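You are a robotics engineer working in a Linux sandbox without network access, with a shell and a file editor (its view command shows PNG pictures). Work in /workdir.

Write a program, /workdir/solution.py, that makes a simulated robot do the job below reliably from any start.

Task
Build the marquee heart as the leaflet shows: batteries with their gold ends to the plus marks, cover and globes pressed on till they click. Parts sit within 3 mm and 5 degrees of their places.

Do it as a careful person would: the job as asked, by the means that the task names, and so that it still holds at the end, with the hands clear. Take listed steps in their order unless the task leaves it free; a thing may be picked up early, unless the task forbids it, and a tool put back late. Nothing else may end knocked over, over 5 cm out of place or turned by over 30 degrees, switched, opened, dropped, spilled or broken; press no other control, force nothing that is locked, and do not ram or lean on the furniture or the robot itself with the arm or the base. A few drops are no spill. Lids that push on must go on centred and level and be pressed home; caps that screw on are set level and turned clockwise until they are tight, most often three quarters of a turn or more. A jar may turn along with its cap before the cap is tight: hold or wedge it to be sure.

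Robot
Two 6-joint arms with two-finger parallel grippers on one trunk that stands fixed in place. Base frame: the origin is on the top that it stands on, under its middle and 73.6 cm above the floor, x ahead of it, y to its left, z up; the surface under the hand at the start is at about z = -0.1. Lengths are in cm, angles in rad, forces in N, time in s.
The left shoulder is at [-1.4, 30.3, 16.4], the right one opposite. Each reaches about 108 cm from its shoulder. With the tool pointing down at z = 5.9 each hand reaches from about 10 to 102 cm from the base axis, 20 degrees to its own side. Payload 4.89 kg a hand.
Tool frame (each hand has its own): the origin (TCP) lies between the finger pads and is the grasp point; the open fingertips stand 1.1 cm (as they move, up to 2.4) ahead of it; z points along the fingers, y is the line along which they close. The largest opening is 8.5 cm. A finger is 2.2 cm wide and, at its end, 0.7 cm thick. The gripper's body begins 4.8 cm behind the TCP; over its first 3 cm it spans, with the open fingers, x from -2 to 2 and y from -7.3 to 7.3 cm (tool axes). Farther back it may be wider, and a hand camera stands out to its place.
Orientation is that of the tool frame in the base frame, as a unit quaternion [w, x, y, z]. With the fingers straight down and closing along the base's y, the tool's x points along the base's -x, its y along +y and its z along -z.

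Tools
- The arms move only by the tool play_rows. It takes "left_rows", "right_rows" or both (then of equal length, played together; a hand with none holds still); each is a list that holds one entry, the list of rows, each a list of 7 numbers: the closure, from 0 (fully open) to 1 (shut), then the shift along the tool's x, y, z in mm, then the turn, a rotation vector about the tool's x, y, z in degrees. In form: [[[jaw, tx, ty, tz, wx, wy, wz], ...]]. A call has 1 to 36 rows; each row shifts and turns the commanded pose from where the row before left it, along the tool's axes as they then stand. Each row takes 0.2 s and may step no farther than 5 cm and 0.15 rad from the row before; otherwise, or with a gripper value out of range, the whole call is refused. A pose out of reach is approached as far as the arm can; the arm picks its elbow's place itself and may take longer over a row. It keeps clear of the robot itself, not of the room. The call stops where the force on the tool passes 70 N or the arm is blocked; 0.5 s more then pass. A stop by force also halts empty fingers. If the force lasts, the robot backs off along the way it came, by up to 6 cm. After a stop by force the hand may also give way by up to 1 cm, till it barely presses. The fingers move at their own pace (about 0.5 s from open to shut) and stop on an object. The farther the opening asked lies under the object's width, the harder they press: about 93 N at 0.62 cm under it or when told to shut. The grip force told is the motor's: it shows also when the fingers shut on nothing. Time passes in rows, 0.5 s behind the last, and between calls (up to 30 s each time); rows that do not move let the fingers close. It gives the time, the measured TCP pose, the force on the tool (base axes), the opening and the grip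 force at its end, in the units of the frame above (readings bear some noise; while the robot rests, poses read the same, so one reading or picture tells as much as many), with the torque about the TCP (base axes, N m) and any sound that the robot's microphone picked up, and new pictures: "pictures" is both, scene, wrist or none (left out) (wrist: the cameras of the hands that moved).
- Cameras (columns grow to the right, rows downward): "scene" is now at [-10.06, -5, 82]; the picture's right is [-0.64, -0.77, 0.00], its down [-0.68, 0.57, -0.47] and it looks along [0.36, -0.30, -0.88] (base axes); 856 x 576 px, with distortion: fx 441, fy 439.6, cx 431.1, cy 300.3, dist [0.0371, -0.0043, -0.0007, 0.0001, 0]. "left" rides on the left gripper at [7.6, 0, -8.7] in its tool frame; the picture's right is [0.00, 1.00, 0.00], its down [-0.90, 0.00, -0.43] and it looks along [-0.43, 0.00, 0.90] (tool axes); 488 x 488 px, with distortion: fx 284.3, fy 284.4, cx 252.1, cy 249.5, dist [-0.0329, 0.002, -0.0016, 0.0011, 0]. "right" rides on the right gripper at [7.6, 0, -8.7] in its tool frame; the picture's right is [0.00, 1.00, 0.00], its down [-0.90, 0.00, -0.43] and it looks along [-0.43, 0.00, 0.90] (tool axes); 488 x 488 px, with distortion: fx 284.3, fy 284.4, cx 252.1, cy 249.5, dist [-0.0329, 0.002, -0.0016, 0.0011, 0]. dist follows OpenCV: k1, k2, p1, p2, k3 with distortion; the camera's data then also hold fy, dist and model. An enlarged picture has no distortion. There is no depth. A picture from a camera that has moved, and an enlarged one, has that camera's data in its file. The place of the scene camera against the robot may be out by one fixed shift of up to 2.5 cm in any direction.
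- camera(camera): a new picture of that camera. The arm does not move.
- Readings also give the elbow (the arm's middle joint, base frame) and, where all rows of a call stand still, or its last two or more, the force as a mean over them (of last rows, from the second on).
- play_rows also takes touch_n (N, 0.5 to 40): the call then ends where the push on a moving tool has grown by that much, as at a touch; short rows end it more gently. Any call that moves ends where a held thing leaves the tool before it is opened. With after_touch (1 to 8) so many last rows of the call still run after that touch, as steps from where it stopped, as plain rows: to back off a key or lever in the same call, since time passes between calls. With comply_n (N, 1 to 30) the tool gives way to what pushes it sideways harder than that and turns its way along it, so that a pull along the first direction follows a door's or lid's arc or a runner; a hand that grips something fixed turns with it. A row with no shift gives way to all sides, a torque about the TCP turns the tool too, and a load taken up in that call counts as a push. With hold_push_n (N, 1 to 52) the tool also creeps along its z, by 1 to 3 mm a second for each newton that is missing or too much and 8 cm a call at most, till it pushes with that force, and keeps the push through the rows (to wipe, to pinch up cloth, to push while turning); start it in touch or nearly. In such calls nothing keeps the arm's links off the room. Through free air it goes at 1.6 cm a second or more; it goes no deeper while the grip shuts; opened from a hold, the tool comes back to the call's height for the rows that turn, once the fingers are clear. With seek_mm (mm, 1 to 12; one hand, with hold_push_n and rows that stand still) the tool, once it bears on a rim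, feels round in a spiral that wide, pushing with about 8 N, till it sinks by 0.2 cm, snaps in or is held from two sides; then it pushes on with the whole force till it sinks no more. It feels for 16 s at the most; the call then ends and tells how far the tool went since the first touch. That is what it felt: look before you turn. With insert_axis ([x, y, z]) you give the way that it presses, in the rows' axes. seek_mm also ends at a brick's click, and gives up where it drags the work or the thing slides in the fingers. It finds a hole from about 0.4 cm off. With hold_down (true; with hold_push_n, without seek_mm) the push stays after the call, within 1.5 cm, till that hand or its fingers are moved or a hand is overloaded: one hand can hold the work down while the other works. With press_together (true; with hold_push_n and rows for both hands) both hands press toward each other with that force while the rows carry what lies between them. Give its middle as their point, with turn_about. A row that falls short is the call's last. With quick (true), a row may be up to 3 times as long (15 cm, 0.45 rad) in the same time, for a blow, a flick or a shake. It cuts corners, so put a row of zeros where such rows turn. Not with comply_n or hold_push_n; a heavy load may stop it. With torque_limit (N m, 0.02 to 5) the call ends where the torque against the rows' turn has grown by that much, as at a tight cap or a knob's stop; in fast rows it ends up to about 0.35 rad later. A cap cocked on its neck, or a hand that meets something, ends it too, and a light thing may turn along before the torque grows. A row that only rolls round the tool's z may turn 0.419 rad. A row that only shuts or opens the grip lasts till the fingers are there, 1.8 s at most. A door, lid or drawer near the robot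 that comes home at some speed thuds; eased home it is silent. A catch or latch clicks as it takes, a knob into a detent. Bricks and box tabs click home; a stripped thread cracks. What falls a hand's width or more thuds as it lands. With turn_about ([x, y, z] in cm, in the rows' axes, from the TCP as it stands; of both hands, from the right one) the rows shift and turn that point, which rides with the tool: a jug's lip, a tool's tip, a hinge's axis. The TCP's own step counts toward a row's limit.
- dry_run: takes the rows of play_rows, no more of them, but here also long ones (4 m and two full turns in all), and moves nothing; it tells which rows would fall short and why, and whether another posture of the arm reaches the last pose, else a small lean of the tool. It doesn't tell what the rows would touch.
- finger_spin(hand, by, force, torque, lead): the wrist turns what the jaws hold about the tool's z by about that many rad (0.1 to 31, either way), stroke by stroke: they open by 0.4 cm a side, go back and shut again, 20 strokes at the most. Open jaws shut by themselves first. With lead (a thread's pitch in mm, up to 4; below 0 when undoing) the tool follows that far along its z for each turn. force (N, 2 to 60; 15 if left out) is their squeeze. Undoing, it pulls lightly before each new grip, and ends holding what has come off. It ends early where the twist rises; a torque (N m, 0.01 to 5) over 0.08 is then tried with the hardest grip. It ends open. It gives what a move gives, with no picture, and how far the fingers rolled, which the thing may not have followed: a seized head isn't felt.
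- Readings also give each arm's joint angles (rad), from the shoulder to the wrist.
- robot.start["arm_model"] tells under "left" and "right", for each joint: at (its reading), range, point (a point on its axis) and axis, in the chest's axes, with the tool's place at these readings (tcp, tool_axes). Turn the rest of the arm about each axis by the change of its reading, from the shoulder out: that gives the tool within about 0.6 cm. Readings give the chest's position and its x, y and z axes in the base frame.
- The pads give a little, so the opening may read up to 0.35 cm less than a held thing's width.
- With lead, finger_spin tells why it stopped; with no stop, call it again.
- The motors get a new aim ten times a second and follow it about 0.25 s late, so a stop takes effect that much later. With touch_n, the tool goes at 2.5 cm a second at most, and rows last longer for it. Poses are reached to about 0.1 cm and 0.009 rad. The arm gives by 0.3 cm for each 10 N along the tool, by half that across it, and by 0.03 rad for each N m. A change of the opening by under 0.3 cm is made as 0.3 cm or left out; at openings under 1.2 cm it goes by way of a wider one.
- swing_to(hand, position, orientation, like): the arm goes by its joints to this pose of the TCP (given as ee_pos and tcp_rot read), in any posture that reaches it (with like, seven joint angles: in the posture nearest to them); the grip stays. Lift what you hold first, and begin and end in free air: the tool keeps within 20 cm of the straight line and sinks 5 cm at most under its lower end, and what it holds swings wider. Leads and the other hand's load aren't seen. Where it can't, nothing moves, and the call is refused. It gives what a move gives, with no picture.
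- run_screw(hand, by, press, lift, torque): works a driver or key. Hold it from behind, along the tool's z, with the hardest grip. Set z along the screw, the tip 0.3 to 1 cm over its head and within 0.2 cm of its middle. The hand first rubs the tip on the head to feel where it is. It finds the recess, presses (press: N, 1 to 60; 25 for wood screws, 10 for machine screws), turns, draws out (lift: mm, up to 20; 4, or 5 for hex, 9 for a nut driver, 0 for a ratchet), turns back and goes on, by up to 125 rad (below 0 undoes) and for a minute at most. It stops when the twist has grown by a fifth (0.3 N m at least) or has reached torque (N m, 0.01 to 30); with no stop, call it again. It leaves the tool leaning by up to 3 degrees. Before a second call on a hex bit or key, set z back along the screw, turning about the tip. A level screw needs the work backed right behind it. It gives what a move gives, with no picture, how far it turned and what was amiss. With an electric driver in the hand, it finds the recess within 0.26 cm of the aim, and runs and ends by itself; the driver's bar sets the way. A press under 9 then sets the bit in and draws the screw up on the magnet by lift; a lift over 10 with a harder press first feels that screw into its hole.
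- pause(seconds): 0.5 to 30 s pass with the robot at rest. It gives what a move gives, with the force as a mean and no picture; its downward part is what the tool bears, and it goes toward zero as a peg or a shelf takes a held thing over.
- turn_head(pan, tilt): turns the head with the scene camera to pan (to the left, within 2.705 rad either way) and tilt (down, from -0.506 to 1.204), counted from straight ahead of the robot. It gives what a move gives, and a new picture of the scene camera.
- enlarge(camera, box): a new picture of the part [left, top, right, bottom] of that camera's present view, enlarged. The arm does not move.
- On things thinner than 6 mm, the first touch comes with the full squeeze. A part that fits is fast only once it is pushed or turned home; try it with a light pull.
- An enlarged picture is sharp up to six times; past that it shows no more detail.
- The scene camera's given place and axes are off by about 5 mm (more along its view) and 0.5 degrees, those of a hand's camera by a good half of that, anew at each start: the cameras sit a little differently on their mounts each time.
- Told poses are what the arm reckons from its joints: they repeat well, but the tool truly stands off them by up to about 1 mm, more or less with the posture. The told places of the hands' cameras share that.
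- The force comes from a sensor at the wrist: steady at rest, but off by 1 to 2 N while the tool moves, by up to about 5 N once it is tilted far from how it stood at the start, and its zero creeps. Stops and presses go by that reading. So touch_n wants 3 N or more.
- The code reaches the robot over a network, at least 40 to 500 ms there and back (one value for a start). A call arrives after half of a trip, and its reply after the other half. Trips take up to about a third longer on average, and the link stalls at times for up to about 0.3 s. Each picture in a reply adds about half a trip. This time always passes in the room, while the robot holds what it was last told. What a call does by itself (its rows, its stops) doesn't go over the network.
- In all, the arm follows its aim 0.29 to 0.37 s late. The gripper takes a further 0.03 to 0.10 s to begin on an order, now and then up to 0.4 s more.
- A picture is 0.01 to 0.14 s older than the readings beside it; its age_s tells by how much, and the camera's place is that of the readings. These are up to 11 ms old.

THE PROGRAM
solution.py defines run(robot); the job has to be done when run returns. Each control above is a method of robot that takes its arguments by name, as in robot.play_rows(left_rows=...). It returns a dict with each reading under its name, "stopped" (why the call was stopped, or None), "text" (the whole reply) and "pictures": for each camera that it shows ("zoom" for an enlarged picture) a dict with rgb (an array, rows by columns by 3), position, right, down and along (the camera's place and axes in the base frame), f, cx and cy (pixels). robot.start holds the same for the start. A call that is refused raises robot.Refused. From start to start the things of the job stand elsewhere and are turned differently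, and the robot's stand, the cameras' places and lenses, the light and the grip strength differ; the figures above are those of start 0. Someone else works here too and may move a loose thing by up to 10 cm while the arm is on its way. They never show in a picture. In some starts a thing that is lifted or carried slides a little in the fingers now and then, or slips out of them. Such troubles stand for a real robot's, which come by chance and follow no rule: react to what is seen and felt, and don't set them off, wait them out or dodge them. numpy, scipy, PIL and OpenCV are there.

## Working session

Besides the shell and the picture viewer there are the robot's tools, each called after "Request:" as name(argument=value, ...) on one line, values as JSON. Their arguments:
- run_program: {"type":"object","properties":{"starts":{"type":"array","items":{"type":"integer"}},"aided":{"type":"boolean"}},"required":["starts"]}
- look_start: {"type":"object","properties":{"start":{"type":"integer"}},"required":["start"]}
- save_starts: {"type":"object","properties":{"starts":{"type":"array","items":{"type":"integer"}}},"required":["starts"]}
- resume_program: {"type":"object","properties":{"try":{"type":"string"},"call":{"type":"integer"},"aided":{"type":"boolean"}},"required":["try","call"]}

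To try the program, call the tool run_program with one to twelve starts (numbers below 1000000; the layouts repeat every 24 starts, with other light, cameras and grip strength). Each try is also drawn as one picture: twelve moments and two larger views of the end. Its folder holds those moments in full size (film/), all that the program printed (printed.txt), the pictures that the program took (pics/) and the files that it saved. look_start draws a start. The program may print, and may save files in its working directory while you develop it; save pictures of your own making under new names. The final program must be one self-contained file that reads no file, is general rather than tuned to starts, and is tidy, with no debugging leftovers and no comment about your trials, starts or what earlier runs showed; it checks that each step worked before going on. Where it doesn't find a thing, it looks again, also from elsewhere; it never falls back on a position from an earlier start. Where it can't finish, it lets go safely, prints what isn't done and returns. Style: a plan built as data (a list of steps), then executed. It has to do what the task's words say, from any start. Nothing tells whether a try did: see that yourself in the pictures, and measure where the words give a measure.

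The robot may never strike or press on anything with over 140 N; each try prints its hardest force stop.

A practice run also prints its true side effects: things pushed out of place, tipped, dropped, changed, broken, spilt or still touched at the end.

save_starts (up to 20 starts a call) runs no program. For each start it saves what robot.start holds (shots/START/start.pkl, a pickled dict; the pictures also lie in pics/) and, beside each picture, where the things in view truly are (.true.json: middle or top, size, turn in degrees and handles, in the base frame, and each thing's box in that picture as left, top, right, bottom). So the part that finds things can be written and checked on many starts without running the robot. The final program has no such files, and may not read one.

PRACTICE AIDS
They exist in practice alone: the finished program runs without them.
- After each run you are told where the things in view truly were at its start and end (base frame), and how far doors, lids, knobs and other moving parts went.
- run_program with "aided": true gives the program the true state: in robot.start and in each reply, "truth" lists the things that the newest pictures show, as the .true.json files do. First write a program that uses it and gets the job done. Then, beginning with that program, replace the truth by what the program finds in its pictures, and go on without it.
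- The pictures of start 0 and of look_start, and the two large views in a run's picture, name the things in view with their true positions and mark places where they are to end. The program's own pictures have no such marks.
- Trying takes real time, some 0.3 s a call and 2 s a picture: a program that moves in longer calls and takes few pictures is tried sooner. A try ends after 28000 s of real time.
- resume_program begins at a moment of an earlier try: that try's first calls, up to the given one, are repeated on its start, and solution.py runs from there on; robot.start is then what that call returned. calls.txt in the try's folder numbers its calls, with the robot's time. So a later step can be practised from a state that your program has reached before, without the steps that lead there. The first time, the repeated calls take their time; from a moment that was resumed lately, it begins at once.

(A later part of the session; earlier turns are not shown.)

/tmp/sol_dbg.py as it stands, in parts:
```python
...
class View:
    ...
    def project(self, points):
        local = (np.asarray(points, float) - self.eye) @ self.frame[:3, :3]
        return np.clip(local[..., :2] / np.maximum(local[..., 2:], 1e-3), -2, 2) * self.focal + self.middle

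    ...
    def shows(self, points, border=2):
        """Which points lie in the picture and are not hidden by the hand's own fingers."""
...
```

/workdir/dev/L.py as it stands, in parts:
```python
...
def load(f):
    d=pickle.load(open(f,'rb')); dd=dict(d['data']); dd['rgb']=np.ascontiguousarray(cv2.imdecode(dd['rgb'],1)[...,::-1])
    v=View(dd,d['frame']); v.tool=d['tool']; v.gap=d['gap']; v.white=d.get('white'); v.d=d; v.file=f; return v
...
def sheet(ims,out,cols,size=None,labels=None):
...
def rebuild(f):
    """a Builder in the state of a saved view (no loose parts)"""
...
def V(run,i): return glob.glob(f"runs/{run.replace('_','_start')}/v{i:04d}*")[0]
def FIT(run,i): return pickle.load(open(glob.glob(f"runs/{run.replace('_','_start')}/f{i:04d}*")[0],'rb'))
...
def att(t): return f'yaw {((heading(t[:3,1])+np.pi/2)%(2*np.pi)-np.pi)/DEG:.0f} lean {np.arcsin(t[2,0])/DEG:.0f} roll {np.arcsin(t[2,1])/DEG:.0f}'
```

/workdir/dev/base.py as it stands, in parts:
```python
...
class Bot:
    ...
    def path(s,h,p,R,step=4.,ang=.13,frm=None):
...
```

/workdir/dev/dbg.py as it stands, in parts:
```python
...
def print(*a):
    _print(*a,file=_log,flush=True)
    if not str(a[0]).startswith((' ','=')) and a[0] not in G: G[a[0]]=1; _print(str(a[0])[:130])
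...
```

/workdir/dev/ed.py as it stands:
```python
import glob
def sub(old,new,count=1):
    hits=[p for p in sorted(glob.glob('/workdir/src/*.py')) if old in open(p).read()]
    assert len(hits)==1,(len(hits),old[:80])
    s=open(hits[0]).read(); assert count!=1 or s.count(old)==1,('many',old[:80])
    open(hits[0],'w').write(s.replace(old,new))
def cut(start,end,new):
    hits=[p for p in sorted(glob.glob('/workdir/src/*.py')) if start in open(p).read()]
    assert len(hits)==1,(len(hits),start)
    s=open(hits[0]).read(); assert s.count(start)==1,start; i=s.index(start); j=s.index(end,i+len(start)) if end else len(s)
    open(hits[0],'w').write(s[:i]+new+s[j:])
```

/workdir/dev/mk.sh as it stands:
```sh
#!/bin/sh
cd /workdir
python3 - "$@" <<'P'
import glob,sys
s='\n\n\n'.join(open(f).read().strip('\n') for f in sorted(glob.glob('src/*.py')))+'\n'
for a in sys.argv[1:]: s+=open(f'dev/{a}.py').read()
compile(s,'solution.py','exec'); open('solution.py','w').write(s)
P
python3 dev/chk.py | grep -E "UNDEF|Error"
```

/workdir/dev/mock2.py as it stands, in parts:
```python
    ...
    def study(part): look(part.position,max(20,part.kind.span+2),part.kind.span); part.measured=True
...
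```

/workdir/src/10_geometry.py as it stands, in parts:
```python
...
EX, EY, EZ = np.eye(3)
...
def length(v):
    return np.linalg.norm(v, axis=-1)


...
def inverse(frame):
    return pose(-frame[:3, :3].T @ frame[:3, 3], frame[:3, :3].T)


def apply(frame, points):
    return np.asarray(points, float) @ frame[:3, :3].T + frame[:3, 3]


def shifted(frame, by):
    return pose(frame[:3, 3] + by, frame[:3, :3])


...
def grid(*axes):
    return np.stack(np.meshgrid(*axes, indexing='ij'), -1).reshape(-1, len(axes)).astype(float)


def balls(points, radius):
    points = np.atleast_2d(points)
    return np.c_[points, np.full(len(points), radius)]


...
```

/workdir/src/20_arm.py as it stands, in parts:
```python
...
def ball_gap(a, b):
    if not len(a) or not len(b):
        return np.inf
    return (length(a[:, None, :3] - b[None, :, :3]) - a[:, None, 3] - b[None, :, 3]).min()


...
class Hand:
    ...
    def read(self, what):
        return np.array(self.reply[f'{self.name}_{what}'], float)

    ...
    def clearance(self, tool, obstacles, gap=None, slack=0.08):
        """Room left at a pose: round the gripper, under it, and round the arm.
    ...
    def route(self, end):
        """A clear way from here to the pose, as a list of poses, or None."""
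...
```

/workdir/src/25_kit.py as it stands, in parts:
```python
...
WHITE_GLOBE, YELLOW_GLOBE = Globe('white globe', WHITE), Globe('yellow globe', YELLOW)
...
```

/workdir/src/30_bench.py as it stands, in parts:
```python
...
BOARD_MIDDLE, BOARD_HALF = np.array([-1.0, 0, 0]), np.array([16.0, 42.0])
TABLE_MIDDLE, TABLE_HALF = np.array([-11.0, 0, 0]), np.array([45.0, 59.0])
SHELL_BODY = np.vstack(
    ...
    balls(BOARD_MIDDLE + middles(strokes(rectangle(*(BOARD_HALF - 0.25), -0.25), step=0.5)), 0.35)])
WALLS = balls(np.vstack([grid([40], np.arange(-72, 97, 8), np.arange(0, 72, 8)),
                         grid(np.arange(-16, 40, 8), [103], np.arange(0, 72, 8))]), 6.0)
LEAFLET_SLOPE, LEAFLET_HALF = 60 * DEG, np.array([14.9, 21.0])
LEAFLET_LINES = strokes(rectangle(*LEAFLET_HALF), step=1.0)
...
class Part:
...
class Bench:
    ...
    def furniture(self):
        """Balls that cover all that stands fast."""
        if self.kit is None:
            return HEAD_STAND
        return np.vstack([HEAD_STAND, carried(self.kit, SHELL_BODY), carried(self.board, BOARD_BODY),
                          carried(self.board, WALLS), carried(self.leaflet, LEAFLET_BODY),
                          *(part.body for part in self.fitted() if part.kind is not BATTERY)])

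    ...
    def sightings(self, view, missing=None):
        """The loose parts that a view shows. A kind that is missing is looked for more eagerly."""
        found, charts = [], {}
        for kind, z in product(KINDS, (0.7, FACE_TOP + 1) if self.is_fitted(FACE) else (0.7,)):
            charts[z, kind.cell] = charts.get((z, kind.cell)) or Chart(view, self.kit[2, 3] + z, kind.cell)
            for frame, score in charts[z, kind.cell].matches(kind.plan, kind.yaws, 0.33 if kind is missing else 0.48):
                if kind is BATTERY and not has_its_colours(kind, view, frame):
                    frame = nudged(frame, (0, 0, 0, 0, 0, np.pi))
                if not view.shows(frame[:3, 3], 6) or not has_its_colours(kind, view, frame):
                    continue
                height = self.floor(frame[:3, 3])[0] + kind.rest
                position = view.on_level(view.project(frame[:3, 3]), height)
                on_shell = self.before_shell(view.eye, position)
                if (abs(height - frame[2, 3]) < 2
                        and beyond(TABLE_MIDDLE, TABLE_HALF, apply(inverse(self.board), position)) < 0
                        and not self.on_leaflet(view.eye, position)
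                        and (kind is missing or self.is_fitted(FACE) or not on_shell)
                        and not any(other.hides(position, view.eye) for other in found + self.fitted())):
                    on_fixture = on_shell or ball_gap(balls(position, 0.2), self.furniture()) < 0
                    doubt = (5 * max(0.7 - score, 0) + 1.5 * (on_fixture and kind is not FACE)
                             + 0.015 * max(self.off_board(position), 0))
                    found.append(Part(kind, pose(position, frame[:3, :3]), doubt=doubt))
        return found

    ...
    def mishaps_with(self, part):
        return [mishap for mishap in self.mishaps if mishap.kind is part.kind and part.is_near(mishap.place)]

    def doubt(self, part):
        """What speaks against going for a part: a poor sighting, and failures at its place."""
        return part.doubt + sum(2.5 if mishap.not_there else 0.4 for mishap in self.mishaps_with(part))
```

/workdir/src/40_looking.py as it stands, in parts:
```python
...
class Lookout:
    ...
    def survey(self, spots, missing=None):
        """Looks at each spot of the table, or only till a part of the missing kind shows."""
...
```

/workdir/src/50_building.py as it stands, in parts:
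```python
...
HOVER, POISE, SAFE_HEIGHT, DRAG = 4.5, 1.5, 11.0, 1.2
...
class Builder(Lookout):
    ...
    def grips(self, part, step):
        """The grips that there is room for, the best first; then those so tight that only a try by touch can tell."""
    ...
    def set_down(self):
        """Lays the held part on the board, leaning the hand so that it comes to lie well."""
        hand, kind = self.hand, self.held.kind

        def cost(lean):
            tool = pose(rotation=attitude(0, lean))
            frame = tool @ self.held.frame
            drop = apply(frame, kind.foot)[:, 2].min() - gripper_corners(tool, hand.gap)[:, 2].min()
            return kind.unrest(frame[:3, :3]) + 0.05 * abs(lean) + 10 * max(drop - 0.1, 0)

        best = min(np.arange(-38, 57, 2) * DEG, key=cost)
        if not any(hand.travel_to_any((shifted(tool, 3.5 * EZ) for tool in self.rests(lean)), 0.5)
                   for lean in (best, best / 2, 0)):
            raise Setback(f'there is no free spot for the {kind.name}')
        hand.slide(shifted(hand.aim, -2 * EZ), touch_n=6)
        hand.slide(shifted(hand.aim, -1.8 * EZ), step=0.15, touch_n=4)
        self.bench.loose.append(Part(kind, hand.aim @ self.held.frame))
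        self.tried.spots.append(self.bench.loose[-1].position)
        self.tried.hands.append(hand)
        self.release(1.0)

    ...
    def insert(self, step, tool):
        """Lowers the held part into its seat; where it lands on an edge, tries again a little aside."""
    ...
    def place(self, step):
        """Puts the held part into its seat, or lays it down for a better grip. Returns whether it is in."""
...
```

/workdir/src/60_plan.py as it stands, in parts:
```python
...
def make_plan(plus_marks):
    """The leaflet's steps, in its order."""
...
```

View /workdir/pics/c.png

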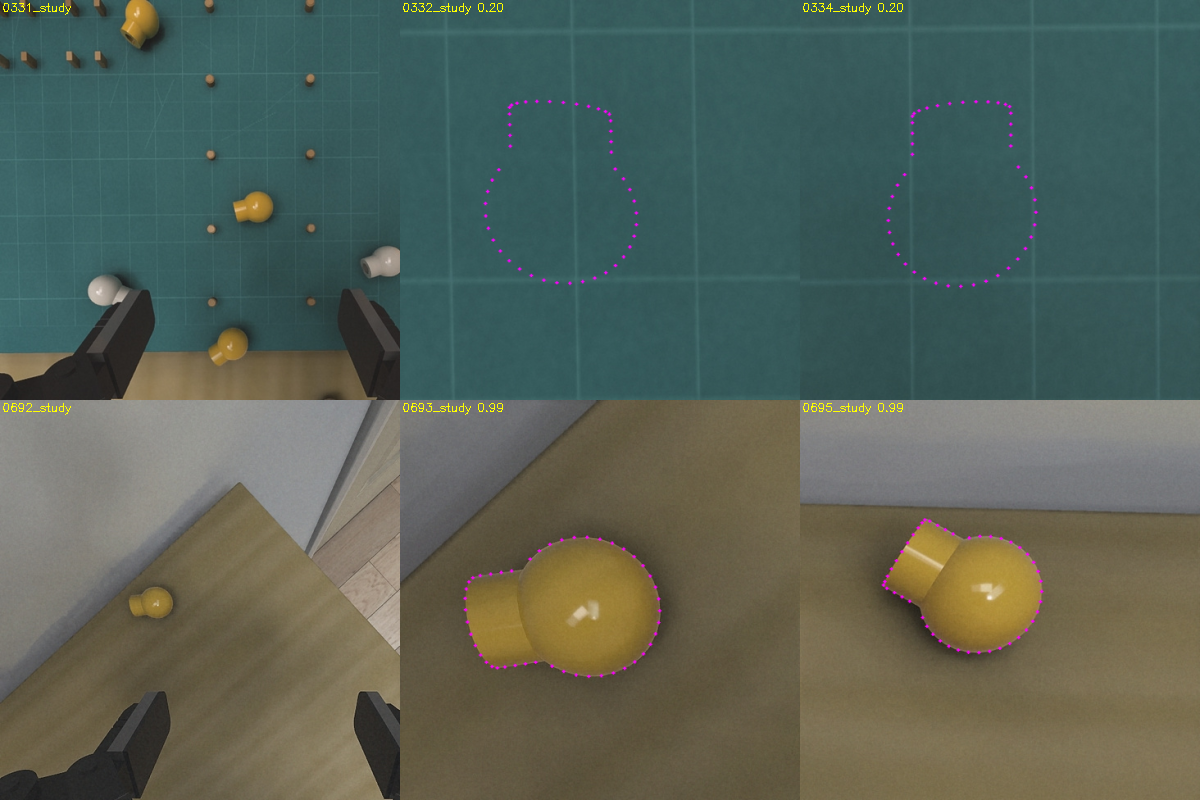

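```bash
cd /workdir && cat src/17_chart.py | head -40; cat > /tmp/w.py <<'P'
import sys; sys.path.insert(0,'dev')
from L import *
def rect(v,kit,z,x0,x1,y0,y1,res):
    xs=np.arange(x1,x0,-res); ys=np.arange(y1,y0,-res)
    P=np.stack(np.meshgrid(xs,ys,indexing='ij'),-1).reshape(-1,2); P=np.c_[P,np.full(len(P),z)]
    uv=v.project(apply(kit,P)).reshape(len(xs),len(ys),2).astype(np.float32)
    im=cv2.remap(v.rgb,uv[...,0],uv[...,1],cv2.INTER_LINEAR)
    for x in range(int(x0),int(x1)):
        if x%2==0:
            r=int((x1-x)/res); cv2.line(im,(0,r),(14,r),(255,0,255),1); cv2.putText(im,str(x),(16,r+4),0,.35,(255,0,255),1)
    return im
ims=[];lab=[]
v=load(V('032_131',692)); kit=v.d['board']
ims+=[rect(v,kit,-.9,24,44,-62,-42,.05),rect(v,kit,-73.6-kit[2,3],24,44,-125,-105,.05)]; lab+=['131 table','131 floor']
for run in ('032_135','030_66','030_76','026_71'):
    best=None
    for f in sorted(glob.glob(f"runs/{run.replace('_','_start')}/v*survey.pkl"))[:40]:
        v=load(f); kit=v.d.get('board',v.d['kit'])
        for y in (-50,-36,36):
            p=apply(kit,(36,y,-.9))
            if v.shows(p,20):
                d=length(v.eye-p)
                if best is None or d<best[0]: best=(d,v,kit,y)
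    if best: d,v,kit,y=best; ims.append(rect(v,kit,-.9,24,44,y-10,y+10,.05)); lab.append(run)
sheet(ims,'a',3,None,lab)
P
python3 /tmp/w.py
```

```text
# ---------------------------------------------------------------- searching pictures

class Chart:
    """A view laid flat on a level, in which shapes are looked for by the run of their edges."""

    def __init__(self, view, z, cell):
        self.z, self.cell = z, cell
        rows, columns = view.rgb.shape[:2]
        corners = view.on_level(grid((0, columns), (0, rows)), z)[:, :2]
        reach = 1.15 * (view.eye[2] - z)
        self.low, high = np.clip([corners.min(0), corners.max(0)], view.eye[:2] - reach, view.eye[:2] + reach)
        xs, ys = (np.arange(a, b + cell, cell) for a, b in zip(self.low, high))
        blur = 0.4 * cell * view.focal / (view.eye[2] - z)
        tones = view.sample(view.project(grid(xs, ys, [z])), cv2.GaussianBlur(view.tones, (0, 0), blur))
        tones = tones.reshape(len(xs), len(ys), 3) * TONE_WEIGHTS
        gx, gy = (ndimage.gaussian_filter(tones, (0.8, 0.8, 0), order) for order in ((1, 0, 0), (0, 1, 0)))
        power = (gx * gx + gy * gy).sum(-1, keepdims=True) + 0.03 ** 2
        self.grain = np.dstack([(gx * gx - gy * gy).sum(-1), (2 * gx * gy).sum(-1)]) / power

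    def matches(self, lines, yaws, least):
        """Frames at which the strokes lie on edges, with their scores from 0 to 1, the best first."""
        half = int(length(middles(lines)[:, :2]).max() / self.cell) + 2
        scores = []
        for yaw in yaws:
            rotation = turn(yaw * EZ)
            cells = np.round((middles(lines) @ rotation.T)[:, :2] / self.cell).astype(int) + half
            angle = 2 * (heading((lines[:, 3:6] - lines[:, :3]).T) + yaw + np.pi / 2)
            kernel = np.zeros((2 * half + 1, 2 * half + 1, 2), np.float32)
            np.add.at(kernel, tuple(cells.T), np.c_[np.cos(angle), np.sin(angle)] / len(lines))
            scores.append(sum(cv2.filter2D(self.grain[..., k].astype(np.float32), -1, kernel[..., k],
                                           borderType=cv2.BORDER_CONSTANT) for k in (0, 1)))
        best, which = np.max(scores, 0), np.argmax(scores, 0)
        peaks = np.argwhere((best > least) & (best == ndimage.maximum_filter(best, 7)))
        found = [(pose((*(self.low + self.cell * peak), self.z), turn(yaws[which[tuple(peak)]] * EZ)),
                  float(best[tuple(peak)])) for peak in peaks]
        return sorted(found, key=lambda match: -match[1])[:60]
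```

View /workdir/pics/a.png

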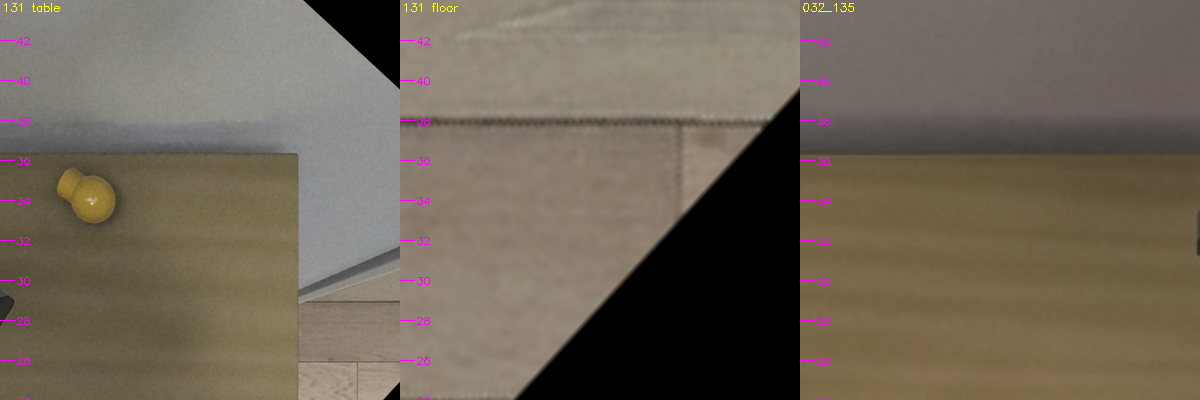

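```bash
cd /workdir && cat > /tmp/w2.py <<'P'
exec(open('/tmp/w.py').read().split('ims=[]')[0])
v=load(V('032_131',692)); kit=v.d['board']
sheet([rect(v,kit,-73.6-kit[2,3],24,64,-170,-90,.1)],'a',1)
P
python3 /tmp/w2.py; for a in "131 white.globe.4 white.globe.5" "127 battery.2 the.cover" "130 yellow.globe.5 xx" "142 white.globe.5 yellow.globe.1" "120 battery.1 battery.2"; do set -- $a; echo "#### $1"; grep -v dry_run runs/032_start$1/log.txt | awk "/== $2/,/== $3/" | cut -c1-150 | head -22; done
```

```text
#### 131
== white globe 4 call 332 t 474 cpu 32
  335 study white globe 1.00 at [  9.81 -40.25   0.96] moved [-0.    0.    0.02] 9.4deg tilt 90
  340 grip right yaw 34 lean 45 roll 0 w 2.10 open 2.60 cost 1.37
  341 pick white globe 1.00 at [  9.83 -40.27   0.96] moved [ 0.02 -0.02  0.  ] 0.4deg tilt 90
  347 check_grip white globe 0.97 at [-0.48  0.01  1.82] moved [-0.01  0.01  0.  ] 1.0deg tilt 89
  351 check_grip white globe 0.97 at [-0.48  0.02  1.82] moved [-0.01  0.01 -0.  ] 0.3deg tilt 0
  352 insert yaw -88 lean -44 roll -1 gap 2.05
    touch True [0.   0.   0.61]
    touch True [ 0.   -0.12  0.61]
    touch True [-0.    0.12  0.67]
    touch True [0.12 0.   0.58]
    touch True [-0.12 -0.    0.62]
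    touch True [ 0.01 -0.25  0.88]
    touch True [-0.01  0.25  0.97]
    touch True [ 0.16 -0.14  0.76]
    touch True [-0.16  0.14  0.97]
    touch True [-0.14 -0.16  0.8 ]
    touch True [0.14 0.16 0.84]
white globe 4: the white globe does not go into its seat
  388 SET DOWN
  401 study white globe 0.99 at [ -3.93 -30.97   0.96] moved [-0.    0.    0.01] 6.9deg tilt 90
  405 grip right yaw -58 lean 50 roll 0 w 2.10 open 3.30 cost 0.70
#### 127
== battery 2 call 73 t 129 cpu 12
  76 study battery 0.76 at [-15.68 -10.72   0.72] moved [ 0.26 -0.05 -0.02] 2.6deg tilt 90
  76 study battery 0.76 at [-15.68 -10.72   0.72] moved [0. 0. 0.] 0.0deg tilt 90
  80 grip right yaw 168 lean -35 roll 0 w 1.43 open 2.63 cost 0.61
  81 pick battery 0.81 at [-15.66 -10.72   0.69] moved [ 0.02 -0.   -0.03] 0.3deg tilt 90
  87 check_grip battery 0.81 at [ 0.61 -0.    2.11] moved [ 0.01 -0.    0.01] 0.2deg tilt 90
  90 check_grip battery 0.79 at [0.99 0.01 1.93] moved [ 0.38  0.02 -0.18] 7.2deg tilt 97
  91 insert yaw -96 lean -42 roll -3 gap 1.44
    touch True [0.  0.  1.2]
    touch True [-0.01 -0.12  1.19]
    touch True [0.01 0.12 1.17]
    touch True [ 0.12 -0.01  1.16]
    touch True [-0.12  0.01  1.17]
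    touch True [-0.02 -0.25  1.22]
    touch True [0.02 0.25 1.13]
    touch True [ 0.13 -0.16  1.21]
    touch True [-0.13  0.16  1.12]
    touch True [-0.16 -0.13  1.16]
    touch True [0.16 0.13 1.09]
battery 2: the battery does not go into its seat
  127 SET DOWN
  137 follow_shell shell 0.99 [ 30.65 -49.78   0.56] moved [ 0.03  0.08 -0.  ] [-0.    0.   -0.03]
#### 130
== yellow globe 5 call 861 t 1081 cpu 56
  867 study yellow globe 0.99 at [  1.01 -43.03   0.08] moved [-0.    0.    0.01] 15.7deg tilt 90
  872 grip right yaw 93 lean 45 roll 0 w 3.38 open 4.58 cost 3.80
  873 pick yellow globe 0.96 at [  1.03 -43.02   0.08] moved [ 0.01  0.01 -0.  ] 0.8deg tilt 89
  879 check_grip yellow globe 0.36 at [-0.37 -0.02  1.79] moved [ 0.1  -0.02  0.06] 1.5deg tilt 89
  879 check_grip yellow globe 0.53 at [-0.3  -0.14  1.26] moved [ 0.07 -0.12 -0.53] 56.5deg tilt 116
yellow globe 5: the yellow globe does not sit well in the fingers
  881 SET DOWN
  889 follow_shell shell 0.97 [ 35.45 -40.91   0.9 ] moved [-0.03 -0.04 -0.  ] [-0.  0. -0.]
  894 study yellow globe 1.00 at [ -4.42 -29.85   0.99] moved [ 0.   -0.    0.01] 15.4deg tilt 91
  899 grip right yaw 12 lean 50 roll 0 w 2.10 open 3.30 cost 0.71
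  900 pick yellow globe 1.00 at [ -4.43 -29.86   0.99] moved [-0.01 -0.    0.  ] 1.6deg tilt 89
  906 check_grip yellow globe 0.97 at [-0.44  0.    1.85] moved [0.03 0.   0.02] 0.3deg tilt 89
  909 check_grip yellow globe 0.97 at [-0.45  0.    1.84] moved [-0.01 -0.   -0.  ] 0.4deg tilt 1
  910 insert yaw -44 lean -39 roll -0 gap 2.04
    touch True [0.   0.   0.18]
    press 0.18 0.16/4N(1,1) 0.14/10N(1,2) 0.11/15N(1,2) 0.09/21N(4,2) 0.00/25N(6,2) 0.05/4N(4,0)
  924 follow_shell shell 0.98 [ 35.48 -40.87   0.9 ] moved [ 0.03  0.04 -0.  ] [-0.  0. -0.]
  923 inspect yellow globe 0.97 at [7.76 4.74 5.57] moved [0.01 0.   0.14] 0.2deg tilt 0
  927 PRESS HOME
   [call 939 play_rows] ['heard: snap']
    press 0.12 0.09/4N(0,1) 0.08/9N(2,1) 0.06/15N(1,2) 0.06/21N(3,3) 0.06/25N(1,1) 0.04/33N(2,2) 0.03/38N(1,1) -0.07/41N(3,2) -0.02/3N(3,0)
#### 142
== white globe 5 call 403 t 624 cpu 38
  406 study white globe 0.99 at [  8.6  -43.75   0.17] moved [ 0.   -0.    0.02] 16.1deg tilt 90
  411 grip right yaw 104 lean 45 roll 0 w 3.18 open 4.38 cost 3.31
  412 pick white globe 1.00 at [  8.55 -43.68   0.17] moved [-0.05  0.06  0.  ] 0.6deg tilt 90
  418 check_grip white globe 0.12 at [-0.47 -0.    1.75] moved [-0. -0.  0.] 0.9deg tilt 90
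  418 check_grip white globe 0.43 at [0.3  0.08 1.03] moved [ 0.78  0.08 -0.72] 115.0deg tilt 94
white globe 5: the white globe does not sit well in the fingers
  420 SET DOWN
  433 study white globe 1.00 at [ -4.44 -33.46   1.07] moved [-0.    0.    0.01] 12.7deg tilt 90
  438 grip right yaw -20 lean 50 roll 0 w 2.10 open 3.30 cost 0.70
  439 pick white globe 1.00 at [ -4.43 -33.43   1.07] moved [0.01 0.03 0.  ] 1.0deg tilt 89
  445 check_grip white globe 1.00 at [-0.44  0.01  1.84] moved [0.02 0.01 0.01] 0.4deg tilt 89
  448 check_grip white globe 0.97 at [-0.44  0.01  1.83] moved [ 0.    0.   -0.01] 1.4deg tilt 2
  449 insert yaw 86 lean -41 roll -0 gap 2.04
   [call 451 play_rows] ['heard: snap']
    touch True [0.   0.   0.04]
    press 0.04 -0.02/7N(1,1) 0.00/11N(4,2) 0.02/1N(8,3)
  459 inspect white globe 0.99 at [5.15 9.36 5.43] moved [-0.04  0.01 -0.  ] 0.2deg tilt 0
== yellow globe 1 call 464 t 723 cpu 46
#### 120
== battery 1 call 37 t 52 cpu 9
  40 study battery 0.88 at [ -7.47 -16.94   0.72] moved [ 0.02 -0.11 -0.03] 1.3deg tilt 90
  45 grip right yaw 89 lean -0 roll 0 w 1.43 open 1.93 cost 3.82
  46 pick battery 0.86 at [ -7.46 -16.94   0.72] moved [ 0.01  0.   -0.  ] 0.2deg tilt 90
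battery 1: the fingers met something beside the battery
  54 follow_shell shell 1.00 [ 32.27 -46.75   0.85] moved [-0.01  0.03 -0.04] [0.   0.   0.03]
  60 study battery 0.83 at [-23.54 -28.36  -0.08] moved [-0.13 -0.03 -0.01] 3.7deg tilt 90
  60 study battery 0.85 at [-23.54 -28.36  -0.09] moved [-0. -0. -0.] 0.0deg tilt 90
  65 grip right yaw 131 lean -0 roll 0 w 1.43 open 2.63 cost 0.00
  66 pick battery 0.85 at [-23.5  -28.34  -0.1 ] moved [ 0.04  0.01 -0.01] 0.2deg tilt 90
  72 check_grip battery 1.00 at [ 0.   -0.01  1.96] moved [ 0.   -0.01  0.01] 0.1deg tilt 90
  75 check_grip battery 0.92 at [ 0.01 -0.01  1.97] moved [0.01 0.   0.  ] 0.0deg tilt 90
  76 insert yaw -92 lean 0 roll 0 gap 1.45
   [call 78 play_rows] ['heard: snap']
    touch True [0.   0.   0.43]
    press 0.43 0.21/-2N(1,0) 0.18/3N(5,1) 0.09/9N(8,4) 0.10/0N(8,1)
  87 inspect battery 0.52 at [-1.11  0.02  1.6 ] moved [ 0.04 -0.03  0.14] 0.1deg tilt 90
== battery 2 call 91 t 137 cpu 15
```

View /workdir/pics/a.png

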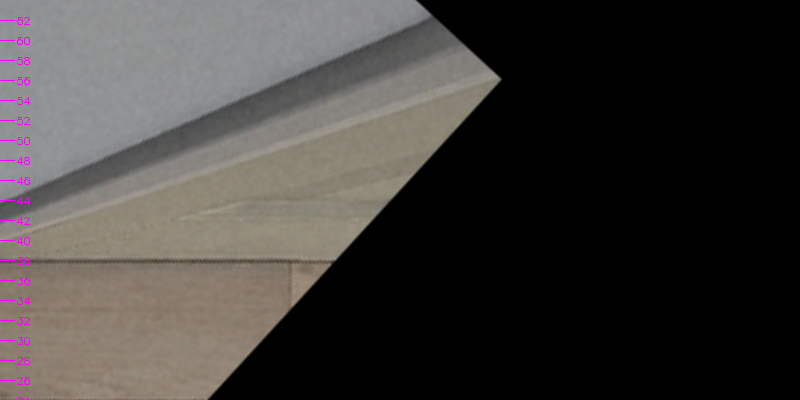

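```bash
cd /workdir && cat > /tmp/r.py <<'P'
import sys; sys.path.insert(0,'dev')
from L import *
for f in sorted(glob.glob('runs/032_start131/v0[0-6]*study.pkl')+glob.glob('runs/032_start131/v00*survey.pkl')):
    v=load(f)
    if v.focal>1300: continue
    kit=v.d['kit']
    if not v.shows(apply(kit,(17,-32,0)),5): continue
    B,v=rebuild(f)
    print(f[-16:],[apply(inverse(kit),p.position)[:2].round(1).tolist() for p in B.bench.sightings(v) if p.kind is YELLOW_GLOBE and apply(inverse(kit),p.position)[0]>12])
P
python3 /tmp/r.py; grep -v dry_run runs/032_start131/log.txt | awk '/== yellow globe 2/,/== yellow globe 5/' | grep -v "press\|touch\|inspect\|heard\|insert\|PRESS" | cut -c1-130
```

```text
v0031_survey.pkl [[13.3, -40.3], [17.0, -32.1]]
v0033_survey.pkl [[13.7, -40.0], [14.6, -35.7], [16.8, -31.9]]
/v0265_study.pkl [[16.4, -32.4]]
/v0334_study.pkl [[13.8, -39.7], [16.3, -32.3]]
/v0444_study.pkl [[13.7, -39.6], [16.4, -32.0]]
/v0515_study.pkl [[16.7, -32.1], [13.5, -40.0]]
/v0573_study.pkl [[14.2, -39.6]]
== yellow globe 2 call 512 t 730 cpu 49
  516 study yellow globe 0.99 at [ 16.67 -32.09   0.13] moved [-0.   -0.    0.01] 7.4deg tilt 125
  523 grip right yaw -173 lean 50 roll 0 w 2.55 open 3.75 cost 3.00
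  524 pick yellow globe 1.00 at [ 16.64 -32.14   0.12] moved [-0.03 -0.05 -0.01] 0.4deg tilt 125
  530 check_grip yellow globe 0.77 at [-0.47  0.07  1.85] moved [0.   0.07 0.06] 15.3deg tilt 112
  530 SET DOWN
  539 study yellow globe 1.00 at [ -3.63 -30.39   0.98] moved [-0.   -0.    0.01] 3.7deg tilt 90
  544 grip right yaw -26 lean 50 roll 0 w 2.10 open 3.30 cost 0.70
  545 pick yellow globe 1.00 at [ -3.65 -30.36   0.98] moved [-0.02  0.02  0.  ] 1.2deg tilt 89
  551 check_grip yellow globe 1.00 at [-0.42  0.01  1.85] moved [0.04 0.01 0.03] 0.4deg tilt 89
  553 check_grip yellow globe 0.91 at [-0.42  0.01  1.86] moved [0.   0.   0.01] 0.1deg tilt 0
== yellow globe 3 call 570 t 816 cpu 56
  574 study yellow globe 1.00 at [ 14.08 -39.63   0.99] moved [-0.   -0.01  0.02] 8.9deg tilt 90
  579 grip right yaw 11 lean 18 roll 0 w 2.10 open 3.30 cost 2.52
  580 pick yellow globe 0.94 at [ 14.07 -39.57   0.99] moved [-0.01  0.05  0.  ] 0.3deg tilt 90
  586 check_grip yellow globe 1.00 at [-0.17  0.01  1.8 ] moved [0.01 0.01 0.  ] 0.7deg tilt 90
  586 SET DOWN
  595 study yellow globe 1.00 at [ -3.78 -31.06   0.96] moved [-0.    0.    0.01] 7.4deg tilt 90
  599 grip right yaw -57 lean 50 roll 0 w 2.10 open 3.30 cost 0.70
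  600 pick yellow globe 1.00 at [ -3.78 -31.09   0.95] moved [-0.01 -0.03 -0.01] 0.6deg tilt 89
  606 check_grip yellow globe 1.00 at [-0.44  0.01  1.84] moved [0.03 0.01 0.02] 0.2deg tilt 90
  609 check_grip yellow globe 0.97 at [-0.44  0.02  1.84] moved [ 0.    0.   -0.01] 0.6deg tilt 1
== yellow globe 4 call 625 t 897 cpu 62
  628 study yellow globe 0.94 at [  6.79 -16.27   1.04] moved [-0.    0.    0.01] 10.9deg tilt 89
  633 grip right yaw -97 lean 50 roll 0 w 2.10 open 3.30 cost 0.83
  634 pick yellow globe 1.00 at [  6.79 -16.3    1.04] moved [ 0.   -0.02 -0.01] 0.2deg tilt 89
  640 check_grip yellow globe 0.97 at [-0.46  0.01  1.83] moved [0.01 0.01 0.01] 0.9deg tilt 90
  643 check_grip yellow globe 0.97 at [-0.46  0.02  1.83] moved [-0.  0. -0.] 0.6deg tilt 1
== yellow globe 5 call 662 t 956 cpu 65
```

```bash
cd /workdir && cat > dev/t.py <<'P'
from ed import *
sub('''np.array([-11.0, 0, 0]), np.array([45.0, 59.0])''','''np.array([-9.0, 1, 0]), np.array([45.5, 58.0])''')
sub('''WALLS = balls(np.vstack([grid([40], np.arange(-72, 97, 8), np.arange(0, 72, 8)),
                         grid(np.arange(-16, 40, 8), [103], np.arange(0, 72, 8))]), 6.0)
''','''WALLS = np.vstack([balls([(37.2 + 1e4, 0, 20)], 1e4),                                        # behind the table
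                   balls(grid(np.arange(-16, 40, 8), [103], np.arange(0, 72, 8)), 6.0)])     # to its left
''')
sub('''                    on_fixture = on_shell or ball_gap(balls(position, 0.2), self.furniture()) < 0
''','''                    on_fixture = (on_shell or ball_gap(balls(position, 0.2), self.furniture()) < 0
                                  or any(length((position - hand.linkage.shoulder)[:2]) < 14 for hand in self.hands))
''')
sub('''        """What speaks against going for a part: a poor sighting, and failures at its place."""
        return part.doubt + sum(2.5 if mishap.not_there else 0.4 for mishap in self.mishaps_with(part))
''','''        """What speaks against going for a part: a poor sighting, and failures at its place."""
        absence = min(0.6 + 4 * max(part.doubt, 0), 2.5)
        return part.doubt + sum(absence if mishap.not_there else 0.4 for mishap in self.mishaps_with(part))
''')
sub('''        self.bench.loose.append(Part(kind, hand.aim @ self.held.frame))
''','''        self.bench.loose.append(Part(kind, hand.aim @ self.held.frame, doubt=-0.3))
''')
P
python3 dev/t.py; sh dev/mk.sh dbg; cat > /tmp/g.py <<'P'
import sys; sys.path.insert(0,'dev')
from L import *
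B,v=rebuild(V('032_131',695)); b=B.bench; h=B.hand
part=Part(YELLOW_GLOBE,FIT('032_131',693)['frame'],True); b.loose=[part]
step=make_plan(b.plus_marks)[-1]
for dx in (0,1.5):
  part.frame=shifted(part.frame,dx*b.kit[:3,0])
  for g in islice(B.grips(part,step),4):
    print(dx,att(g.tool),round(g.cost,2),round(g.width,2),np.array(h.clearance(g.tool,b.furniture(),g.opening)),h.route(shifted(g.entry,HOVER*EZ)) is not None)
P
python3 /tmp/g.py; sed -n 1,200p dev/mock2.py | head -70
```

```text
0 yaw -141 lean 50 roll 0 1.79 2.15 [1.12 0.26 1.03] True
0 yaw -141 lean 45 roll 0 1.88 2.15 [0.99 0.27 2.1 ] True
0 yaw -141 lean 50 roll 0 1.9 2.15 [1.32 0.23 1.03] True
0 yaw -141 lean 45 roll 0 1.99 2.15 [1.05 0.23 2.1 ] True
1.5 yaw -171 lean 50 roll 0 3.08 3.18 [0.36 0.3  0.98] True
1.5 yaw -171 lean 50 roll 0 3.19 3.18 [0.35 0.24 0.98] True
1.5 yaw -171 lean 45 roll 0 3.19 3.18 [0.28 0.31 2.05] True
1.5 yaw -171 lean 45 roll 0 3.3 3.18 [0.28 0.24 2.05] True
"""Whole-plan logic mock (perception stubbed): python3 dev/mock2.py seed0 seed1"""
import L
from mock import *
from mc import sample,REG
REG[WHITE_GLOBE]=((-9,18),(-48,4))
L.refit_part=lambda kind,views,f,*a:(f,1.)
def test(seed,verbose=False):
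    rng=np.random.default_rng(seed); B,lay=make(rng); b=B.bench; t=time.time(); ev=[]
    L.print=lambda s:ev.append(s)
    b.loose=[somepart(rng,B,FACE)]
    for kind in [COVER,BATTERY,BATTERY]+[WHITE_GLOBE]*5+[YELLOW_GLOBE]*5:
        while True:
            p=sample(rng,B,WHITE_GLOBE if isinstance(kind,Globe) else kind); p.kind=kind; p.measured=False
            if ball_gap(p.body,b.clutter())>.3 and -depth_in(RIM_OUTSIDE,[apply(inverse(b.kit),p.position)])[0]>1.5: b.loose.append(p); break
    for h in b.hands: h.picture=lambda *a,h=h:h.view_from(h.aim)
    def look(p,d,s):
        vs=[]
        for _ in range(2):
            if not B.turn_to(p,d,s,vs): raise Setback(f'{B.hand.name} cannot look')
            vs.append(B.hand.view_from(B.hand.aim))
    def study(part): look(part.position,max(20,part.kind.span+2),part.kind.span); part.measured=True
    def cal(): look(b.kit[:3,3]+6*EZ,28,24); B.hand.white=1
    B.study=study; B.calibrate=B.check_shell=cal; B.check_grip=lambda:None; B.review=lambda:True; B.survey=lambda *a:None; B.hand.white=1
    ap=B.approach
    def approach(part,st):
        g=ap(part,st); h=B.hand; j=h.jaws
        if verbose: ev.append(f'[{st.name} {h.name} {apply(inverse(b.kit),part.position).round(1)} {att(g.tool)} c{g.cost:.1f}]')
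        def jaws(o):
            j(o)
            if o==0: h.reply[h.name+'_finger_gap']=g.width; del h.jaws
        h.jaws=jaws; return g
    B.approach=approach; B.insert=lambda st,tool:B.hand.slide(tool); B.press=lambda *a:setattr(B.hand,'clicks',B.hand.clicks+1)
    def inspect(st): s=b.kit@st.seat; look(s[:3,3],max(22,st.kind.span+2),st.kind.span); return s
    B.inspect=inspect; sd=B.set_down; n=[0,0]
    def set_down():
        sd(); p=b.loose[-1]; n[0]+=1; n[1]=max(n[1],len(B.tried.spots)); fl=b.floor(p.position)[0]
        if isinstance(p.kind,Globe):
            up=between(p.frame[:3,2],EZ)<15*DEG
            p.frame=pose((*p.position[:2],fl+(1.55 if up else 1.05)),np.eye(3) if up else swing(EZ,level(heading(p.frame[:3,2])+rng.uniform(-.35,.35))))
    B.set_down=set_down
    left=execute(B,make_plan(b.plus_marks)); B.persist('w',B.withdraw)
    u=[f'{e} x{ev.count(e)}' for e in dict.fromkeys(ev)]
    print(seed,lay,'%.0fs'%(time.time()-t),'setdowns',n,'FAIL '+left[0]+str([apply(inverse(b.kit),p.position).round(1).tolist() for p in b.loose if p.kind.name in left[0]]) if left else 'ok',u if verbose else u[:3],flush=True)
if __name__=='__main__':
    for s in range(int(sys.argv[1]),int(sys.argv[2])): test(s,len(sys.argv)>3)
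```

```bash
cd /workdir && mkdir -p bak/033 && cp src/*.py bak/033/; (timeout 2400 python3 dev/mock2.py 100 112 > /tmp/m1.txt 2>&1 &); sh dev/mk.sh dbg
```

```text
(no output)
```

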